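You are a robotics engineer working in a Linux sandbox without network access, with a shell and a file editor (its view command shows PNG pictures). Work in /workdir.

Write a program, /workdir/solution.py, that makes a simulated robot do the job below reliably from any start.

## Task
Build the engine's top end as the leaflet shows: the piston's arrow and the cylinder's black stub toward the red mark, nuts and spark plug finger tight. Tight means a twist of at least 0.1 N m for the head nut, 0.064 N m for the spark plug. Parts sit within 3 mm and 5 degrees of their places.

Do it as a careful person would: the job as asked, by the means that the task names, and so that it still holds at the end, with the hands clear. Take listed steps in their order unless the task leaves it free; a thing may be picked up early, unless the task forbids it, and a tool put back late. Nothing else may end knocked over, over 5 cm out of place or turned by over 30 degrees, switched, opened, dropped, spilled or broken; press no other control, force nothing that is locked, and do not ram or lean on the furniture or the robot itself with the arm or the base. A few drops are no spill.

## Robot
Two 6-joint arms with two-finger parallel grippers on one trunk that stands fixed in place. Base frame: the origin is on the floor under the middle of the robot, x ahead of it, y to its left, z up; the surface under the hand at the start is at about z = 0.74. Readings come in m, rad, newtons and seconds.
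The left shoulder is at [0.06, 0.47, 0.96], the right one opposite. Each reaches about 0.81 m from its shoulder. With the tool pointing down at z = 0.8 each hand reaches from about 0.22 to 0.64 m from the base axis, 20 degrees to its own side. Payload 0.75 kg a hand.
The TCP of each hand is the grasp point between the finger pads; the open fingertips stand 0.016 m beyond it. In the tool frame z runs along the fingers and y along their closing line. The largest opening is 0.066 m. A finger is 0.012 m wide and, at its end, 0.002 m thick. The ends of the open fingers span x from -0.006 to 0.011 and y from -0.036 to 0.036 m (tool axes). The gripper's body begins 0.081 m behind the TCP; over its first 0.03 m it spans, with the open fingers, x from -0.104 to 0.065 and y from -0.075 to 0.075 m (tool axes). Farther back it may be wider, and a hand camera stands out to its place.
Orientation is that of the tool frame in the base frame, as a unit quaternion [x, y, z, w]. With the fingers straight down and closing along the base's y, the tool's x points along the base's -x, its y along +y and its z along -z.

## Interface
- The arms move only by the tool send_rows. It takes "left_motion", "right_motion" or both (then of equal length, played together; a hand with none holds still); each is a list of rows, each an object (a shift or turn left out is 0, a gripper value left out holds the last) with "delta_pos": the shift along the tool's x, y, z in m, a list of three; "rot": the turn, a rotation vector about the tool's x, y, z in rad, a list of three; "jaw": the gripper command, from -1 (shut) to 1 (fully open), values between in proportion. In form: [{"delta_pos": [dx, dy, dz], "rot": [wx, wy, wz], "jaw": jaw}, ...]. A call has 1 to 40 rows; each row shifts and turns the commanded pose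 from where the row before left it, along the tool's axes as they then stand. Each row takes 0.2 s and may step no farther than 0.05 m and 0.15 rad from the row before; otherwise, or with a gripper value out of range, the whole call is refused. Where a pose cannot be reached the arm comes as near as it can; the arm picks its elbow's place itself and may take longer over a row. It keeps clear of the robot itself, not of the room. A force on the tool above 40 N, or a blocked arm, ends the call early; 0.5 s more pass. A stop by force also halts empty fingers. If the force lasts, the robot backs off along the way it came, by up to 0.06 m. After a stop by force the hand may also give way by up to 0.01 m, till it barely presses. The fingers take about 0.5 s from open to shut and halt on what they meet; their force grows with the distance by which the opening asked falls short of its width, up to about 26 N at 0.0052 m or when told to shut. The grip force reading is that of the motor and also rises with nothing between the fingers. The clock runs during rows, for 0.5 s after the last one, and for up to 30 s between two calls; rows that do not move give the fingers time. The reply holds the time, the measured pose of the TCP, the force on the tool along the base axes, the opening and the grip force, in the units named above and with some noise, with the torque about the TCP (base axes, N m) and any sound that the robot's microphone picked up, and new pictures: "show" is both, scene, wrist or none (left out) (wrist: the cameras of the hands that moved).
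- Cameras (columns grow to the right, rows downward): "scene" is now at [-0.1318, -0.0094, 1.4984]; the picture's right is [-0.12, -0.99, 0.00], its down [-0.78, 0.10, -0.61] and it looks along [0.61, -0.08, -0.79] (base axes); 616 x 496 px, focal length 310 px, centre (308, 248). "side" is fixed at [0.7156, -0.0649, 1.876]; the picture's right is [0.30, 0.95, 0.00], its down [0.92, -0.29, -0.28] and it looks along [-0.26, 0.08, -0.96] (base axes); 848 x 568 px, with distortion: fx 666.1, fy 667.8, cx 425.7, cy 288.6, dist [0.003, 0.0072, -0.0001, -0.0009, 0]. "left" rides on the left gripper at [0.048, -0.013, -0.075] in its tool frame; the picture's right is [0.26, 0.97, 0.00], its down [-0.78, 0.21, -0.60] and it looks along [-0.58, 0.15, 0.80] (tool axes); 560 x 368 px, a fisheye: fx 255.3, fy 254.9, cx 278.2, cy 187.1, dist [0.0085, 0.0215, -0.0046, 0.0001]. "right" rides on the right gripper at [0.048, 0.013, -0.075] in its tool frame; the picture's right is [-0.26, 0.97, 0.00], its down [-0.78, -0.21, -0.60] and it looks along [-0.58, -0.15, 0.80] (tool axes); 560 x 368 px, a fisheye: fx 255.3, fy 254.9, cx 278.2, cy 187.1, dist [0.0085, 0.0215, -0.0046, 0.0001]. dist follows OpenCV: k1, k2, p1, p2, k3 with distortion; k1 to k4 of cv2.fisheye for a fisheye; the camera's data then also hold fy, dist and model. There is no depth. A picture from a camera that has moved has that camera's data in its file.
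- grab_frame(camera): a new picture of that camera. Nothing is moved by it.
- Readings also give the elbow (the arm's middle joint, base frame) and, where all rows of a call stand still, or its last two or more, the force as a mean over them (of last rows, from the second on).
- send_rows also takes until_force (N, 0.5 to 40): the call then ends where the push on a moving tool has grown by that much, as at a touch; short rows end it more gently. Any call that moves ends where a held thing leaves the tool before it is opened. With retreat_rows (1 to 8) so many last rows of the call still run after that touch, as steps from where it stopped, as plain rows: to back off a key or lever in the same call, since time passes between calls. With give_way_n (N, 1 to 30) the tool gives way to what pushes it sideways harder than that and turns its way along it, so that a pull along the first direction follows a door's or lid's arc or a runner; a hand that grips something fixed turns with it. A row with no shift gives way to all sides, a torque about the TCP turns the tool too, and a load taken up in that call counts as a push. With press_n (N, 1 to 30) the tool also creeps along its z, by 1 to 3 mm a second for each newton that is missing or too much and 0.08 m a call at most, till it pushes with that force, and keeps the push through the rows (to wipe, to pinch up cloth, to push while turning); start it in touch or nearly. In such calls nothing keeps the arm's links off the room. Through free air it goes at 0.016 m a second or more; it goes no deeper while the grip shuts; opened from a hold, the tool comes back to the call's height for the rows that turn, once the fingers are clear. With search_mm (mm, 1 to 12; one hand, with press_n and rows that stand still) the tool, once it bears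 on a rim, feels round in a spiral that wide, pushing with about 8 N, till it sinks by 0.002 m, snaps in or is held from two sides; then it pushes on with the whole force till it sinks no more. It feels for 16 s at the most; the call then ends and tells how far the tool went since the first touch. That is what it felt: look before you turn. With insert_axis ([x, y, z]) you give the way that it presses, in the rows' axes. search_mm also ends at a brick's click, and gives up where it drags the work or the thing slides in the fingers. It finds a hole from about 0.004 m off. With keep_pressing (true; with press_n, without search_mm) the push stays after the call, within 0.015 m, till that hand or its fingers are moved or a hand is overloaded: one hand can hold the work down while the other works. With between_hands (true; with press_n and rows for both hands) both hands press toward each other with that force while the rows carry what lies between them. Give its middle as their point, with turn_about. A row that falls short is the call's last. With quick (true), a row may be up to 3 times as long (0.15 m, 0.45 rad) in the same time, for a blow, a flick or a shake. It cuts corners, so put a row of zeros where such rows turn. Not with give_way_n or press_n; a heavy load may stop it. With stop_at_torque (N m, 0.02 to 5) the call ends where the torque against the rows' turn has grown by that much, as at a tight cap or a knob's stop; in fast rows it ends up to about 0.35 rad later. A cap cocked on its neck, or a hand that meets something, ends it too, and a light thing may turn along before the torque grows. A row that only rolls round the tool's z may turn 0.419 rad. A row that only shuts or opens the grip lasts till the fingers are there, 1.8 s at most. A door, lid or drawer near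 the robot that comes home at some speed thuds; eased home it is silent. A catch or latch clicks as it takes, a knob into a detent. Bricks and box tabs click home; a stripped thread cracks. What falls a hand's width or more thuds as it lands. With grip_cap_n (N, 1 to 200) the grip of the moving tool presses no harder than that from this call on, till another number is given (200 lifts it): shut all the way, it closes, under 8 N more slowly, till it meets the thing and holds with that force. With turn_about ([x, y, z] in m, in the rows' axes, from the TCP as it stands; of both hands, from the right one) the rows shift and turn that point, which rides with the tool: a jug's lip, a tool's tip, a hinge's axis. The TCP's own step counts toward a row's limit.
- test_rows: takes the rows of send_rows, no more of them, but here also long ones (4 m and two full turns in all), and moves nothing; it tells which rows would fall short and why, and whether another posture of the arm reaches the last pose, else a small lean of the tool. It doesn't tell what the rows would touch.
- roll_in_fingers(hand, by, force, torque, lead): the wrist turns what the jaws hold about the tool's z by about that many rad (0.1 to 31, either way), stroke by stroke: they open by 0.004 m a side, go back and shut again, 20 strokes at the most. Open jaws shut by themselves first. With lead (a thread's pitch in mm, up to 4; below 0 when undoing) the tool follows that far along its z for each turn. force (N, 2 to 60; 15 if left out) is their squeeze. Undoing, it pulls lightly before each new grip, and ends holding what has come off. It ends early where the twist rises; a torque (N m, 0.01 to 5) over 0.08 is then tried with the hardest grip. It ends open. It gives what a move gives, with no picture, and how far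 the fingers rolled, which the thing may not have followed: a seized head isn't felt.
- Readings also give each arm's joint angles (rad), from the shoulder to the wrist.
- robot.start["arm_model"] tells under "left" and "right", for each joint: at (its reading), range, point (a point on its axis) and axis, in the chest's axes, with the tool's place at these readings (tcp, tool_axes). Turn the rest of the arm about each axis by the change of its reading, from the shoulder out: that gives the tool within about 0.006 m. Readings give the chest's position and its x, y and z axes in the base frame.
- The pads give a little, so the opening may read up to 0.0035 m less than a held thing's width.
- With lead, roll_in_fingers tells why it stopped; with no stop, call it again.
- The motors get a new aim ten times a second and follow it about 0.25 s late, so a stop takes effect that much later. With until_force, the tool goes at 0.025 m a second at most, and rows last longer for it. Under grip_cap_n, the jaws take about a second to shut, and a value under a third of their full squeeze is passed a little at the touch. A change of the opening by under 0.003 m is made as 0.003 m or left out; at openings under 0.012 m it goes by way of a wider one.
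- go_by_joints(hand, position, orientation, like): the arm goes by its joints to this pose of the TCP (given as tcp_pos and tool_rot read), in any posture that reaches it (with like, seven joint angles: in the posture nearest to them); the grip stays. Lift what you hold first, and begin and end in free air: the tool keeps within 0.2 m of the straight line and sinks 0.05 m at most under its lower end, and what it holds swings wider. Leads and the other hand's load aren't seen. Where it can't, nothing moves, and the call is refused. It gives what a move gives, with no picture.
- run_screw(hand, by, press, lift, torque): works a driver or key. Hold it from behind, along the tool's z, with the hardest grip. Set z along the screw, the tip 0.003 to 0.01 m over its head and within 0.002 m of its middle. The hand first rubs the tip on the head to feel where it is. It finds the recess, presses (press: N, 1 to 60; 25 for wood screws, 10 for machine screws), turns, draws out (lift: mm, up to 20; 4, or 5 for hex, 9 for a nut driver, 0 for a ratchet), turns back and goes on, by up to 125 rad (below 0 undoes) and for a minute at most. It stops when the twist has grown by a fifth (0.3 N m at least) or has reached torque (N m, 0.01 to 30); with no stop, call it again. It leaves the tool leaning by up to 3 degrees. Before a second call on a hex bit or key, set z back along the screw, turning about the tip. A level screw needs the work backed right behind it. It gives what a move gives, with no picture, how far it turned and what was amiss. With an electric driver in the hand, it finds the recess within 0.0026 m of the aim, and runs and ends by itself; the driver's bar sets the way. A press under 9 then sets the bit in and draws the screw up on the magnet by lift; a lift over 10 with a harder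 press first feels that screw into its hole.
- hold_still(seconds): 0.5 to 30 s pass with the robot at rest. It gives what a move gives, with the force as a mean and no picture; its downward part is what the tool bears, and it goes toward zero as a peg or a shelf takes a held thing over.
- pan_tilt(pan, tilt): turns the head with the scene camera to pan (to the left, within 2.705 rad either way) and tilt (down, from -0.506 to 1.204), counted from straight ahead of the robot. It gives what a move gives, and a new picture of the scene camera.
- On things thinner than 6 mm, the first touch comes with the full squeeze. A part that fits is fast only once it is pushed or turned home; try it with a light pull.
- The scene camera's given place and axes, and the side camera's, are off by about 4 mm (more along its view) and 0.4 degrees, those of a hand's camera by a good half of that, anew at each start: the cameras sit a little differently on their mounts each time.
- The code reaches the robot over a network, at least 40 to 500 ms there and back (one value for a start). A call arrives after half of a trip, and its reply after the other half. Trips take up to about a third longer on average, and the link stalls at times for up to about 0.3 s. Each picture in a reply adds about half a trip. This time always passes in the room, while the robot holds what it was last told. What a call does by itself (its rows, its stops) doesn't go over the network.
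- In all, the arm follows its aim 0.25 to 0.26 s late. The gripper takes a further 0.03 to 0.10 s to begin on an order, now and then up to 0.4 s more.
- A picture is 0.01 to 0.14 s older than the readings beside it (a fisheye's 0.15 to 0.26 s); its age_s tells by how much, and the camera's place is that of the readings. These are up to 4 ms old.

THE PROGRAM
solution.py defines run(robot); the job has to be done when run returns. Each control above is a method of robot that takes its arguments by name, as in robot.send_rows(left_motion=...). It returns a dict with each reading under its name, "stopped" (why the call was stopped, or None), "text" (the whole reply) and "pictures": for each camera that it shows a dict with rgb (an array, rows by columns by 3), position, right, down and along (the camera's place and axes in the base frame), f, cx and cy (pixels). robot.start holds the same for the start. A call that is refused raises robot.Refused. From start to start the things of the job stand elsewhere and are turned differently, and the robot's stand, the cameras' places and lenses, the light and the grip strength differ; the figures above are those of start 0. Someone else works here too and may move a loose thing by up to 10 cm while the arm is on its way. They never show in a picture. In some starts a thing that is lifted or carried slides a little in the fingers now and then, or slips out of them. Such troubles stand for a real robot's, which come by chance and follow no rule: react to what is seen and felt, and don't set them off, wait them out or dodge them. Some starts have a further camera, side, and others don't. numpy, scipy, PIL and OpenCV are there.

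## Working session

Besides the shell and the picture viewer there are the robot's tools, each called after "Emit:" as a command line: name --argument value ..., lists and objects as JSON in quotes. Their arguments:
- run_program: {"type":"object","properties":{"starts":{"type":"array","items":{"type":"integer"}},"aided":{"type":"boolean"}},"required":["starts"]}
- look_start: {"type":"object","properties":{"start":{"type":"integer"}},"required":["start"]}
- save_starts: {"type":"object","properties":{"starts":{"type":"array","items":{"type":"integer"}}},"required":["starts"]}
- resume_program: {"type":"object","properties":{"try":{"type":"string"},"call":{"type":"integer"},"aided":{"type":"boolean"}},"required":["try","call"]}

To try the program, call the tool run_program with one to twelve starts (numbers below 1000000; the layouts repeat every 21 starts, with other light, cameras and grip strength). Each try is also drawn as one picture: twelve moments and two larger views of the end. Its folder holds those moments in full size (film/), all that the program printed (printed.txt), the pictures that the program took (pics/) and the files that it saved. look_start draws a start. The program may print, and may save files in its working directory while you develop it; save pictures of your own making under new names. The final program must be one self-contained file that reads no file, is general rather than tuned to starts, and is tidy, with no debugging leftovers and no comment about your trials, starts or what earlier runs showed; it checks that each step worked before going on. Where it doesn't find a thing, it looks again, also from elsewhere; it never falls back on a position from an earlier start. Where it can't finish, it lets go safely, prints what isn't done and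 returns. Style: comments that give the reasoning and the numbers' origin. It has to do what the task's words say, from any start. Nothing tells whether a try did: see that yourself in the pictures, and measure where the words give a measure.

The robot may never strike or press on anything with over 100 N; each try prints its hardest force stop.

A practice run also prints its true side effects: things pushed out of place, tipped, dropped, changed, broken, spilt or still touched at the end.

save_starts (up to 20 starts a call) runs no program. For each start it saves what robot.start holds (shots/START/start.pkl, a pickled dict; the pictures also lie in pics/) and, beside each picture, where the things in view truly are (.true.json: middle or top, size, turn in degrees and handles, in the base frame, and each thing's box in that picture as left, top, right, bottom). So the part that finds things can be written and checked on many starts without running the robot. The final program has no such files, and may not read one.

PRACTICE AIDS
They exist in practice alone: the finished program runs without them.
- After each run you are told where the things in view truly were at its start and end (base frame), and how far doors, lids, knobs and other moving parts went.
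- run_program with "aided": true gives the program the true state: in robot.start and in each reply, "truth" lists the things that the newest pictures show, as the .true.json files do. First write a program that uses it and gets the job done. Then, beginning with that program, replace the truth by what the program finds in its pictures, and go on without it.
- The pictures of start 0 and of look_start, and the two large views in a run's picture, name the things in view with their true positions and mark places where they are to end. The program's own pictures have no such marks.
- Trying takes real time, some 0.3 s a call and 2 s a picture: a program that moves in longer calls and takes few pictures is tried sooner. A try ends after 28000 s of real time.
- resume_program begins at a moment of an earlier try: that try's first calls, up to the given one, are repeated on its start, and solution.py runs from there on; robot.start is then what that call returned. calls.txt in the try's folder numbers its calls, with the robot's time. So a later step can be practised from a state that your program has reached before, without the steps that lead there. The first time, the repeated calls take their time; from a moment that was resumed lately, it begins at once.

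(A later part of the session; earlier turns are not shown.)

```bash
cd /workdir; cat src/p_job.py; cat dev/main.py dev/harness.py dev/build.sh
```

```text
# ----------------------------------------------------------------------------------------------
# Assembling.  Seats and targets are poses of a part in the engine's frame.
# ----------------------------------------------------------------------------------------------

PISTON_RADIUS = 17.7 * MM
# Where a part catches on a rim, it is tried so far to each side (mm) of where it seems to belong.
SEARCH = [(0, 0), (0, 0), (0, 0.9), (0, -0.9), (0.9, 0), (-0.9, 0)]
HEADINGS = -np.arange(0, 360, 10) * DEG     # clockwise, as the threads run
PITCH = 1.25 * MM
SWING_ROOM = 0.009      # the fingers stand so much wider than the flats while they swing back


class Assembler(Handler):
    def goal_costs(self, arm, thing, seats, way_in, grips=slice(None)):
        """For each seat and grip: the cost of bringing a part there along the vector `way_in`, and
        of letting go of it."""
        kind = thing.kind
        tools = self.engine.T @ seats[:, None] @ (kind.grips[grips] if thing.parent is not arm
                                                  else inv(thing.local)[None])
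        tools, back = tools.reshape(-1, 1, 4, 4), -self.engine.T[:3, :3] @ way_in
        widths = np.tile(kind.widths[grips] if thing.parent is not arm else [arm.width], len(seats))
        obstacles = self.obstacles(arm, [thing], other_arm=False)
        # The gaps come out too small beside edges, so a grip that is already made gets some grace.
        needed = -2.5 * MM if thing.parent is arm else 0.5 * MM
        costs = posture_costs(arm, shifted(tools, np.outer([1, 0.6, 0.3, 0], back)), widths, obstacles, needed=needed)
        costs += 0.5 * posture_costs(arm, tools @ APPROACH, widths + RELEASE, obstacles, needed=needed - 2 * MM)
        return costs.reshape(len(seats), -1)

    def bring(self, arm, thing, seats, way_in, sights, then=()):
        """Fetches a part and holds it before the best of its seats, which it returns.  The other
        hand's camera is set to watch the points `sights` of the engine."""
        if arm.held is not thing:
            self.fetch(thing, arm, self.goal_costs(arm, thing, seats, way_in).min(0) + thing.kind.costs)
        self.check_hold(arm, self.shoot(arm))
        costs = self.goal_costs(arm, thing, seats, way_in)[:, 0]
        note('bring', thing.kind.name, costs.min())  #D
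        if np.isinf(costs.min()):
            raise Trouble("the %s can't reach its place as it is held" % thing.kind.name)
        seat = seats[costs.argmin()]
        goal = joints_for(arm.side, self.engine.T @ shifted(seat, -way_in) @ inv(thing.local))
        if self.gaps(arm, goal[None])[0] < 0.015:
            self.park(self.other(arm))
        self.travel(arm, goal)
        tool = self.holding_at(arm, seat)
        way = [shifted(tool, -share * self.engine.T[:3, :3] @ way_in) for share in (0.6, 0)]
        self.watch(arm, sights, way + [tool @ APPROACH[-1]] + [self.holding_at(arm, seat @ T) for T in then])
        self.check_hold(arm, self.look_at_work(arm))
        return seat

    def watch(self, arm, sights, poses):
        """Sets the other hand to look at these points of the engine, out of the way of the poses
        that the working hand is to go through."""
        helper = self.other(arm)
        busy = [body for q in joints_for(arm.side, np.array(poses), arm.true_q) for body in arm.body(q)]
        cost, q = self.vantage(helper, carry(self.engine.T, sights), 0.15, 25 * DEG, avoid=busy)
        if np.isinf(cost):
            return self.park(helper)        # the working hand's own camera will do
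        if helper.opening < 0.04:
            self.park(helper)
            self.jaw(helper, FULL_OPENING)
        self.travel(helper, q)

    def look_at_work(self, arm):
        views = self.shoot(arm, self.other(arm))
        for view in views:
            self.track(view, self.engine, 0.38)
        self.track(views[1], arm, 0.55)
        return views

    def holding_at(self, arm, target):
        """The tool's pose that puts the held part at a target."""
        return self.engine.T @ target @ inv(arm.held.local)

    def short_of(self, thing, target):
        """The shift that would still take a part to a target."""
        return target[:3, 3] - (inv(self.engine.T) @ thing.T)[:3, 3]

    def align(self, arm, target, toward, point=np.zeros(3)):
        """Holds the part at a target in free air, once the pictures agree that it is there."""
        thing = arm.held
        for _ in range(4):
            self.settle(arm, self.holding_at(arm, target), self.engine.T[:3, :3] @ toward,
                        point=carry(thing.local, point), tries=4)
            self.check_hold(arm, self.look_at_work(arm), 0.15)
            miss = carry(target, point) - carry(inv(self.engine.T) @ thing.T, point)
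            note('align', mmdeg(change_between(self.engine.T @ target, thing.T)), 'sd', mmdeg(np.sqrt(np.diag(self.belief.doubt_between(self.engine, thing)))), truth_off(self, thing))  #D
            if norm(miss - 0.6 * toward * (miss @ toward)) < 0.8 * MM:
                return

    def enter(self, arm, entry, toward, depth, point=np.zeros(3)):
        """Takes the held part past the pose `entry`, where it meets its guides, and `depth` in."""
        thing, side = arm.held, np.cross(Y if toward[2] else Z, toward)
        for a, b in SEARCH:
            target = shifted(entry, (a * side + b * np.cross(toward, side)) * MM)
            self.align(arm, shifted(target, -0.004 * toward), toward, point)
            self.slide(arm, self.holding_at(arm, shifted(target, depth * toward)))
            short = self.short_of(thing, shifted(target, depth * toward)) @ toward
            if short < 0.45 * depth:
                # The readings alone can't tell entering from sliding in the fingers.
                self.check_hold(arm, self.look_at_work(arm), 1.0)
                short = self.short_of(thing, shifted(target, depth * toward)) @ toward
            note('enter', thing.kind.name, (a, b), 'short', short / MM, mmdeg(change_between(self.engine.T @ entry, thing.T)), truth_off(self, thing))  #D
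            if short < 0.45 * depth:
                return
            self.slide(arm, shifted(arm.T, self.engine.T[:3, :3] @ toward * -0.008))
        raise Trouble("the %s doesn't go in" % thing.kind.name)

    def advance(self, arm, target, toward, forces=(0, 0, 3, 6)):
        """Takes the held part on along its guides, pressing harder if it sticks; returns by how
        much it falls short of the target."""
        thing, ahead = arm.held, self.engine.T[:3, :3] @ toward
        for force in forces:
            while True:
                before = self.short_of(thing, target) @ toward
                step = min(before, 0.02)
                self.slide(arm, self.holding_at(arm, shifted(target, (step - before) * toward)), force * ahead)
                short = self.short_of(thing, target) @ toward
                note('advance F', force, mmdeg(change_between(self.engine.T @ target, thing.T)))  #D
                if short < 1.2 * MM:
                    return short
                if before - short < 0.4 * step:
                    break
        return short

    def stack(self, thing, seat_mm, entry_mm, drop_mm):
        """Puts a part on from above: it meets its guides at the height `entry_mm`, and is let go
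        `drop_mm` over its seat."""
        arm, rise = self.right, (STUD_TOP + 12 - seat_mm - drop_mm) * MM
        sights = np.array([(*stud, z) for stud in STUDS for z in (entry_mm - 10, entry_mm)]) * MM
        low = self.bring(arm, thing, pose((seat_mm + drop_mm) * MM * Z) @ thing.kind.turns, -rise * Z, sights)
        seat = shifted(low, -drop_mm * MM * Z)
        self.settle(arm, self.holding_at(arm, shifted(low, rise * Z)), -Z, 2 * MM, tries=3)
        self.enter(arm, shifted(seat, (entry_mm - seat_mm) * MM * Z), -Z, 0.008)
        short = self.advance(arm, low, -Z)
        self.check_hold(arm, self.look_at_work(arm))  #D
        note('sunk', short, mmdeg(change_between(self.engine.T @ seat, thing.T)), truth_off(self, thing))  #D
        self.let_go(arm, seat, doubt(np.array([1, 1, 3]), np.array([4, 4, 2])), self.engine)
        for view in self.look_at_work(arm):
            self.track(view, thing)
        note('placed', mmdeg(change_between(seat, thing.local)), truth_off(self, thing))  #D

    def fit_pin(self, pin, piston):
        """From the robot's side: as far as the fingers can follow it, then on with their tips."""
        arm = self.left
        toward = Y * np.sign(self.engine.T[0, 1])
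        home = pose(EYE * MM * Z, rz(np.pi / 2))
        sights = np.array([(x, -PISTON_RADIUS / MM * toward[1], EYE + z) for x in (-5, 5) for z in (-5, 5)]) * MM
        low = self.bring(arm, pin, shifted(home, -0.0175 * toward) @ PIN.turns, 0.032 * toward, sights - 0.003 * toward)
        for view in self.look_at_work(arm):
            self.track(view, piston)
        hole = carry(inv(self.engine.T) @ piston.T, PIN_HOLE * MM * Z - PISTON_RADIUS * toward)
        note('hole', hole / MM, mmdeg(change_between(pose((0, 0, (EYE - PIN_HOLE) * MM)), piston.local)))  #D
        entry = pose(hole - 0.016 * toward, low[:3, :3])
        self.enter(arm, entry, toward, 0.007, 0.016 * toward @ low[:3, :3])
        short = self.advance(arm, low, toward)
        self.check_hold(arm, self.look_at_work(arm))
        note('pin in', short, mmdeg(change_between(self.engine.T @ low, pin.T)), truth_off(self, pin), truth_off(self, piston))  #D
        self.let_go(arm, inv(self.engine.T) @ pin.T, doubt(1.5, 3), self.engine)
        for view in self.look_at_work(arm):
            self.track(view, pin)
        note('pin let go', mmdeg(change_between(low, pin.local)), truth_off(self, pin))  #D
        self.push_pin(arm, pin, toward)

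    def push_pin(self, arm, pin, toward):
        """Pushes with a corner of the shut fingers, which follows the pin into the piston's hole."""
        ahead = self.engine.T[:3, :3] @ toward
        end = pin.T[:3, 3] - 0.016 * ahead
        last = carry(self.engine.T, EYE * MM * Z - 0.016 * toward)
        R = np.array([swing(X, ahead) @ rx(roll * DEG) @ ry(-pitch * DEG) @ rz(flip) @ DOWN
                      for roll in range(-90, 91, 15) for pitch in (40, 50, 60) for flip in (0, np.pi)])
        corners = np.insert(FINGER[:2], 1, 0, axis=1) * MM
        corner = corners[np.argmax(corners @ (ahead @ R).T, axis=0)]
        tools = pose(-np.einsum('nij,nj->ni', R, corner), R)
        poses = np.stack([shifted(tools, p) for p in (end - 0.025 * ahead, end, last - 0.005 * ahead)], 1)
        costs = posture_costs(arm, poses, 0.0, self.obstacles(arm, [pin]))
        k = np.argmin(costs + 0.5 * np.linalg.norm(joints_for(arm.side, poses[:, 0]) - arm.true_q, axis=1))
        if np.isinf(costs[k]):
            raise Trouble("the fingers can't get at the pin")
        self.jaw(arm, 0)
        self.travel(arm, joints_for(arm.side, poses[k, 0]))
        for back in (0.015, 0.005):
            self.settle(arm, shifted(tools[k], end - back * ahead), ahead, point=corner[k])
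            for view in self.look_at_work(arm):
                self.track(view, pin)
            end = pin.T[:3, 3] - 0.016 * ahead
        for force in (0, 3, 6, 10):
            self.slide(arm, shifted(tools[k], last), force * ahead)
            short = (last - carry(arm.T, corner[k])) @ ahead
            self.look_at_work(arm)  #D
            note('push', force, (last - carry(arm.T, corner[k])) / MM, truth_off(self, pin))  #D
            if short < 0.8 * MM:
                break
        self.slide(arm, shifted(tools[k], last - 0.03 * ahead), pace=2 * GENTLE)
        pin.set(pose(EYE * MM * Z, rz(np.pi / 2)), doubt(1, 1), self.engine)
        self.look_at_work(arm)  #D
        note('pushed', truth_off(self, pin))  #D

    # -- Threads ---------------------------------------------------------------------------------

    def stroke_costs(self, arm, thing, places, grips, widths):
        """For strokes of a sixth and of a third of a turn, each first heading and each grip: the
        cost of turning a part at these places.

        The hand can't stand upright so far from its shoulder, so it leans and swings round the
        thread's axis.
        """
        tools = np.stack([self.engine.T @ T @ pose(R=rz(HEADINGS))[:, None] @ grips for T in places], 2)
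        costs = posture_costs(arm, tools.reshape(-1, len(places), 4, 4), np.tile(widths + SWING_ROOM, len(HEADINGS)),
                              self.obstacles(arm, [thing], other_arm=False), needed=-1 * MM)
        costs = costs.reshape(len(HEADINGS), -1)
        q = joints_for(arm.side, tools[:, :, 0])
        costs[np.abs(np.roll(q, -1, 0) - q).max(2) > 0.6] = np.inf
        return np.array([np.max([np.roll(costs, -k, 0) for k in range(steps + 1)], axis=0) + extra
                         for steps, extra in ((6, 1.5), (12, 0.0))])

    def swing_rows(self, arm, tools, pace):
        path = [arm.meant]
        for T in tools:
            path.append(joints_for(arm.side, T, path[-1]))
        return arm.rows_along(path[1:], pace)

    def start_thread(self, arm, thing, top):
        """Sets a part on its thread and gives it a first turn; a light pull shows if it has taken."""
        kind = thing.kind
        if arm.held is not thing:
            costs = self.stroke_costs(arm, thing, [top], kind.grips, kind.widths).min((0, 1))
            self.fetch(thing, arm, costs + kind.costs)
        self.check_hold(arm, self.shoot(arm))
        costs = self.stroke_costs(arm, thing, [top], inv(thing.local)[None], np.array([arm.width]))
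        long, k, _ = np.unravel_index(costs.argmin(), costs.shape)
        note('first stroke', costs.min(), long, HEADINGS[k] / DEG)  #D
        entry, turns = top @ pose(R=rz(HEADINGS[k])), pose(R=rz(np.linspace(0, -60 * (1 + long), 13) * DEG))
        sights = top[:3, 3] + np.outer([-0.003, 0.003, 0.012], Z) + 0.012 * Y
        self.bring(arm, thing, entry[None], -0.025 * Z, sights, turns[::4])
        self.settle(arm, self.holding_at(arm, shifted(entry, 0.015 * Z)), -Z, 2 * MM, tries=3)
        for a, b in SEARCH:
            target = shifted(entry, np.array([a, b, 0]) * MM)
            self.align(arm, shifted(target, 0.004 * Z), -Z)
            low = shifted(target, -0.005 * Z)
            self.slide(arm, self.holding_at(arm, low))
            self.check_hold(arm, self.look_at_work(arm))
            note('set on', mmdeg(change_between(self.engine.T @ entry, thing.T)), truth_off(self, thing))  #D
            if self.short_of(thing, entry)[2] < 0.5 * MM:
                self.slide(arm, shifted(arm.T, 0.006 * Z))
                continue
            self.send({arm: self.swing_rows(arm, [self.holding_at(arm, low @ T) for T in turns[1:]], 0.5) + [{}]})
            note('turned', mmdeg(change_between(self.engine.T @ entry, thing.T)), arm.opening)  #D
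            self.slide(arm, self.holding_at(arm, shifted(entry, 0.004 * Z) @ turns[-1]))
            self.check_hold(arm, self.look_at_work(arm))
            note('pulled', mmdeg(change_between(self.engine.T @ entry, thing.T)), truth_off(self, thing), arm.opening)  #D
            seen = inv(self.engine.T) @ thing.T
            if seen[2, 3] < top[2, 3] + 0.5 * MM:
                return self.let_go(arm, pose(np.r_[top[:2, 3], seen[2, 3]], rz(heading(seen[:3, 0]))),
                                   doubt(np.array([0.4, 0.4, 1]), np.array([1, 1, 3])), self.engine)
            self.slide(arm, shifted(arm.T, 0.004 * Z))
            self.send({arm: self.swing_rows(arm, [self.holding_at(arm, shifted(entry, 0.009 * Z) @ T)
                                                  for T in turns[::-1]], 0.5)})
        raise Trouble("the %s's thread doesn't take" % kind.name)

    def run_down(self, arm, thing, seat, height):
        """Turns a part down its thread, stroke by stroke, holding it by its flats at this height."""
        kind, width = thing.kind, thing.kind.widths.min()
        options = np.array([g[0] for g in grips([(0, 0, height)], [0], PITCHES, 2, 0)])
        costs = self.stroke_costs(arm, thing, [pose(thing.local[:3, 3]), seat], options, np.full(len(options), width))
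        long, k, g = np.unravel_index(costs.argmin(), costs.shape)
        note('strokes', costs.min(), long, HEADINGS[k] / DEG, grip_name(options[g]))  #D
        if np.isinf(costs.min()):
            raise Trouble('no room to turn the %s' % kind.name)
        first, last = HEADINGS[k], HEADINGS[k] - (1 + long) * 60 * DEG

        def tool(angle, down=0.0):
            return self.engine.T @ pose(np.r_[seat[:2, 3], thing.local[2, 3] - down], rz(angle)) @ options[g]

        def arc(a, b):
            return np.linspace(a, b, int(abs(a - b) / (8 * DEG)) + 2)[1:]

        start = first + 12 * DEG - (first + 12 * DEG - heading(thing.local[:3, 0])) % (60 * DEG)
        poses = [tool(a) for a in np.linspace(first, last, 5)]
        self.jaw(arm, width + SWING_ROOM)
        if self.gaps(arm, joints_for(arm.side, np.array(poses) @ APPROACH[-1])).min() < 0.015:
            self.park(self.other(arm))
        self.travel(arm, joints_for(arm.side, tool(start) @ APPROACH[-1]))
        self.watch(arm, thing.local[:3, 3] + np.outer([0, 0.006, 0.012], Z) + 0.012 * Y, poses)
        self.settle(arm, tool(start) @ APPROACH[1], tool(start)[:3, 2], 1 * MM)
        for view in self.look_at_work(arm):
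            self.track(view, thing)
        self.settle(arm, tool(start), tool(start)[:3, 2], 1 * MM, tries=3)
        shut, ajar = {'jaw': -1.0}, {'jaw': jaw_value(width + SWING_ROOM)}
        for stroke in range(45):
            off = change_between(tool(start), arm.T)  #D
            left = thing.local[2, 3] - seat[2, 3]
            taus = []
            rows = [shut]
            stops = arc(start, last) if left < 1.3 * MM else [last]
            at = start
            for stop in stops:
                self.send({arm: rows + self.swing_rows(arm, [tool(a, 0.5 * MM) for a in arc(at, stop)], 0.9)}, grip_cap_n=200)
                rows, at = [], stop
                taus.append('%.1f/%.2f' % (arm.opening / MM, arm.torque @ arm.T[:3, 2]))
            end = change_between(tool(last), arm.T)  #D
            thing.local = pose(thing.local[:3, 3] - (start - last) / (2 * np.pi) * PITCH * Z, rz(last))
            thing.local[2, 3] = max(thing.local[2, 3], seat[2, 3] - 0.5 * MM)
            thing.loosen(doubt(np.array([0.02, 0.02, 0.2]), np.array([0.1, 0.1, 5])))
            start = first
            back = [tool(a) for a in arc(last, first)]
            self.send({arm: [ajar] + self.swing_rows(arm, back[:-1], 1.0) + self.swing_rows(arm, back[-1:], 0.4) + [{}]})
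            arm.lead += 0.5 * (arm.meant - arm.true_q)
            if stroke % 3 == 0 or left < 1.3 * MM:
                for view in self.look_at_work(arm):
                    self.track(view, thing)
            note('stroke', stroke, 'off', mmdeg(off), ' '.join(taus), 'end', mmdeg(end), 'z', thing.local[2, 3] / MM, 'yaw %.0f' % (wrap(heading(thing.local[:3, 0]) - first, 60 * DEG) / DEG), truth_off(self, thing)[:28])  #D
            if norm(change_between(tool(first), arm.T)[:3]) > 2 * MM:
                self.slide(arm, tool(first))
            thing.extra = getattr(thing, 'extra', 0) + (left < 1.3 * MM)
            if thing.extra > 5:
                break
        self.slide(arm, arm.T @ APPROACH[-1], pace=2 * GENTLE)

    def screw(self, thing, at, top_mm, seat_mm, height_mm):
        if thing.parent is not self.engine:
            self.start_thread(self.right, thing, pose(np.r_[at, top_mm] * MM))
        self.run_down(self.right, thing, pose(np.r_[at, seat_mm] * MM), height_mm)


class Job(Assembler):
    head_camera = None
RESUME=None
def setup(robot):
    job=Job(robot)
    for arm in job.arms: job.park(arm)
    job.find_engine(job.overview()); note('engine',job.engine.T[:3,3],heading(job.engine.T[:3,0])/DEG)
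    E=job.engine.T[:3,3]
    job.room.append((Shape().prism(box(300,900),0,300,edges='').done(),pose((E[0]+0.37,0.35,TABLE),ry(0.25))))
    job.room.append((Shape().prism(box(2000,100),0,1500,edges='').done(),pose((0.5,-0.70,0))))
    for arm in job.arms:
        job.calibrate(arm); job.park(arm); note('cal',arm.side,arm.error[:6]/DEG,arm.error[6:12]*1e3,job.engine.T[:3,3])
    from_truth(job,robot.start['truth']); job.track(job.overview(),job.engine); from_truth(job,DEV['truth']['last'])
    cells=np.array([(x,y,TABLE+0.015) for x in np.arange(E[0]-0.21,E[0]+0.27,0.02) for y in np.arange(-0.6,0.48,0.02)]); w=np.ones(len(cells))
    for n,view in enumerate(job.sweep(cells,w)):
        job.track(view,job.engine); from_truth(job,DEV['truth']['last']); note('SWEEP',view.pic['name'],w.mean(),(w>0.5).mean())
        if (w>0.5).mean()<0.04 or n>12: break
    for arm in job.arms: job.park(arm)
    return job
def steps(job):
    part=lambda k:[t for t in job.things if t.kind is k][0]
    def nut(i):
        free=[t for t in job.things if t.kind is NUT and t.parent is not job.engine]
        job.screw(min(free,key=lambda t:abs(norm(t.middle-SHOULDER['right'])-0.45)+(t.T[2,2]<0.8)),STUDS[i],STUD_TOP,162.6,13)
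    return dict(
      gasket=lambda:job.stack(part(BASE_GASKET),DECK,STUD_TOP,8),
      piston=lambda:job.stack(part(PISTON),EYE-PIN_HOLE,EYE+8.6,4.5),
      pin=lambda:job.fit_pin(part(PIN),part(PISTON)),
      cylinder=lambda:job.stack(part(CYLINDER),DECK+SHEET,STUD_TOP,-1),
      copper=lambda:job.stack(part(HEAD_GASKET),DECK+SHEET+54,STUD_TOP,8),
      head=lambda:job.stack(part(HEAD),DECK+2*SHEET+54,STUD_TOP,-1),
      nut0=lambda:nut(0),nut1=lambda:nut(1),nut2=lambda:nut(2),nut3=lambda:nut(3),
      plug=lambda:job.screw(part(PLUG),(0,0),169.1,158.9,23))
def main(robot):
    if RESUME: job=restore(robot,*RESUME)
    else: job=setup(robot); snapshot(job,'setup')
    for name in TODO:
        note('=====',name)
        for again in range(2):
            try: steps(job)[name](); break
            except Trouble as e:
                note('TROUBLE',e)
                if again or "where it was" not in str(e): raise
                for a in job.arms: job.park(a)
                job.overview(); job.things=[t for t in job.things if t.kind is None or t.parent is not None]; from_truth(job,DEV['truth']['last'],True)
        snapshot(job,name)

# ---------------- dev harness ----------------
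import pickle, time, traceback, base64, zlib
np.set_printoptions(linewidth=200,suppress=True,precision=3)
DEV=dict(lines=[],fits=[],calls=0,t=0,truth={},sends=[],cpu=0)
def note(*a):
    DEV['lines'].append('%4d %4.0f '%(DEV['calls'],DEV['t'])+' '.join(('%.4g'%x if isinstance(x,float) else str(x)) for x in a))
def mmdeg(c): return '['+' '.join('%.1f'%x for x in np.r_[c[:3]*1e3,c[3:]/DEG])+']'
def grip_name(G):
    z=G[:3,2]; y=G[:3,1]; x=np.cross(y,Z)
    return 'at%s az%.0f p%.0f'%(np.round(carry(G,TIP)*1e3),heading(x)/DEG,np.arctan2(z@x,-z[2])/DEG)
NAMES={'base gasket':'green base gasket','head gasket':'copper head gasket','piston':'piston','pin':'wrist pin','cylinder':'finned cylinder','head':'cylinder head','nut':'head nut','plug':'spark plug'}
def truth_off(job,thing):
    c=[t for t in DEV['truth'].get('last',[]) if t['name']==NAMES[thing.kind.name]]
    if not c: return ''
    m=thing.middle if thing.kind is not CYLINDER else carry(thing.T,[0,0,0.027])
    t=min(c,key=lambda t:norm(t['centre']-m))
    return 'TRUE %s yaw %s tilt %s est-true %s'%(np.round(carry(inv(job.engine.T),t['centre'])*1e3),t['yaw'],t['tilt'],np.round((m-t['centre'])*1e3,1))
class Spy:
    def __init__(s,r): s._r=r; s.start=r.start; s.Refused=r.Refused
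    def __getattr__(s,n):
        f=getattr(s._r,n)
        def g(**k):
            r=f(**k); DEV['calls']+=1; DEV['t']=r.get('t',DEV['t'])
            if r.get('truth'): DEV['truth']['last']=r['truth']
            for c,p in r.get('pictures',{}).items(): p['name']='%03d_%s'%(DEV['calls'],c)
            if r.get('stopped'): note('STOPPED',r['stopped'])
            for l in r['text'].split('\n'):
                if l and not l.startswith(('t:','left_','right_','chest','head pan','left joints','right joints','truth','taken')) and not r.get('pictures'): note('TEXT',l[:200])
            DEV['reply']={a:b for a,b in r.items() if a not in('pictures','text')}
            return r
        return g
_vi=View.__init__
def _init(s,p): _vi(s,p); s.pic=p
View.__init__=_init
def _label(f): return f.kind.name if getattr(f,'kind',None) else 'hand '+f.side if isinstance(f,Arm) else 'engine' if f.shape is ENGINE else 'board'
def _shape_key(sh):
    for k,v in globals().items():
        if v is sh: return k
        if isinstance(v,Kind) and v.shape is sh: return k+'.shape'
    return None
PICS={}
_track=Rig.track
def track(s,view,frame,*a,**k):
    prior=inv(view.camera.T)@frame.T
    f=_track(s,view,frame,*a,**k); own=frame is view.camera.parent
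    name=view.pic.get('name','000')
    if name not in PICS: PICS[name]={**view.pic,'rgb':cv2.imencode('.png',view.rgb)[1]}
    hands={id(a.shape):'hand_shape(%.1f)'%(a.opening/MM) for a in s.arms}
    key=lambda sh: hands.get(id(sh)) or _shape_key(sh)
    DEV['fits'].append(dict(pic=name,what=_label(frame),shape=key(frame.shape),T=f.T,prior=prior,cov=f.cov,score=f.score,count=f.count,good=f.good,surprise=f.surprise,cam=view.camera.T,covers=[(key(sh),T) for sh,T in view.covers],truth=DEV['truth'].get('last'),held=isinstance(getattr(frame,'parent',None),Arm)))
    if not own or not f.good: note('  fit',name,_label(frame),'%.2f n%d s%.1f'%(f.score,f.count,f.surprise),'' if f.good else 'BAD',mmdeg(change_between(prior,f.T)))
    return f
Rig.track=track
_send=Rig.send
def send(s,rows,**k):
    q0={a.side:a.q for a in rows}
    try: return _send(s,rows,**k)
    finally:
        for a in rows: DEV['sends'].append(dict(call=DEV['calls'],side=a.side,q0=q0[a.side],q=a.q,aim=a.aim,lead=a.lead.copy(),meant=a.meant-a.bias,rows=len(rows[a]),T=a.T,reply=DEV.get('reply')))
Rig.send=send
_settle=Rig.settle
def settle(s,arm,goal,toward,within=0.6*MM,point=TIP,tries=6):
    n=DEV['calls']; r=_settle(s,arm,goal,toward,within,point,tries)
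    if within<=1*MM: note('  settle',arm.side,DEV['calls']-n,'calls',r,mmdeg(np.r_[carry(arm.T,point)-carry(goal,point),turn_of(arm.T[:3,:3]@goal[:3,:3].T)]))
    return r
Rig.settle=settle
def from_truth(job,truth,loose=False):
    kinds={NAMES[k.name]:k for k in (BASE_GASKET,HEAD_GASKET,PISTON,PIN,CYLINDER,HEAD,NUT,PLUG)}
    for t in truth:
        c=np.array(t['centre']); yaw=t['yaw']*DEG; k=kinds.get(t['name'])
        if 'board' in t['name']:
            sh=PIN_BOARD if 'piston' in t['name'] else PLUG_BOARD
            if not any(x.shape is sh for x in job.things): job.things.append(Thing(job.belief,sh,pose((c[0],c[1],TABLE),rz(yaw)),flat_doubt(1,1)))
        if k is None or c[2]>0.81 or any(x.kind is k and (k is not NUT or norm(x.middle-c)<0.012) for x in job.things): continue
        if k is PIN: T=pose(c,rz(yaw+np.pi/2)); cov=doubt(1.5,2)
        elif t['tilt']>60: T=pose(c,rz(yaw)@ry(np.pi/2))@pose(-k.shape.middle); cov=doubt(2,30)
        else: T=pose(c,rz(yaw+(k is NUT)*np.pi/6))@pose(-k.shape.middle*[0,0,1]); cov=doubt(1.5,np.array([1,1,0])*t['tilt']*0.6+1)
        job.things.append(Thing(job.belief,k.shape,T,cov,k))
import io
def _named():
    g=globals(); d={}
    for k,v in g.items():
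        if isinstance(v,(Shape,Kind,type)): d[k]=v
        if isinstance(v,Kind): d[k+'.shape']=v.shape
    return d
def snapshot(job,name):
    ids={id(v):k for k,v in _named().items()}; ids[id(job.robot)]='ROBOT'; ids.update({id(a.lens):'LENS'+a.side for a in job.arms})
    f=io.BytesIO(); p=pickle.Pickler(f); p.persistent_id=lambda o: ids.get(id(o)); p.dump(job)
    open('snap_%s_%d.b64'%(name,DEV['calls']),'w').write(base64.b64encode(zlib.compress(f.getvalue())).decode()); note('SNAP',name)
def restore(robot,text,calls):
    d={**_named(),'ROBOT':robot,'LENSleft':None,'LENSright':None}; u=pickle.Unpickler(io.BytesIO(zlib.decompress(base64.b64decode(text)))); u.persistent_load=d.get
    DEV['calls']=calls; DEV['truth']['last']=robot.start.get('truth',[]); job=u.load()
    pics=robot.send_rows(left_motion=[{}],right_motion=[{}],show='wrist')['pictures']
    for a in job.arms: a.lens=View(pics[a.side]); a.lens.blank(a.lens.covered([(hand_shape(66),inv(a.camera.local))],12))
    return job
def dump():
    open('notes.txt','w').write('\n'.join(DEV['lines'])+'\n')
    pickle.dump(dict(fits=DEV['fits'],sends=DEV['sends'],pics=PICS,extra=DEV.get('extra')),open('dev.pkl','wb'))
def run(robot):
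    t0=time.process_time()
    try: main(Spy(robot))
    except Exception:
        import sys; e=sys.exc_info(); tb="EXC %r at "%e[1]+" < ".join("%s:%d"%(f.name,f.lineno) for f in traceback.extract_tb(e[2])[::-1][:6]); note(tb); print(tb)
    finally:
        note('END cpu',time.process_time()-t0); print(DEV['lines'][-1]); dump()
#!/bin/bash
# usage: build.sh "step step ..." [run snapname]
cd /workdir; cat src/[a-y]_*.py dev/harness.py ${MAIN:-dev/main.py} > solution.py
echo "TODO='$1'.split()" >> solution.py
if [ -n "$2" ]; then f=$(ls runs/$2/snap_$3_*.b64); n=${f##*_}; n=${n%.b64}; echo "RESUME=('$(cat $f)',$n)" >> solution.py; echo resume $2 call $n; fi
python -m py_compile solution.py && wc -l solution.py
```

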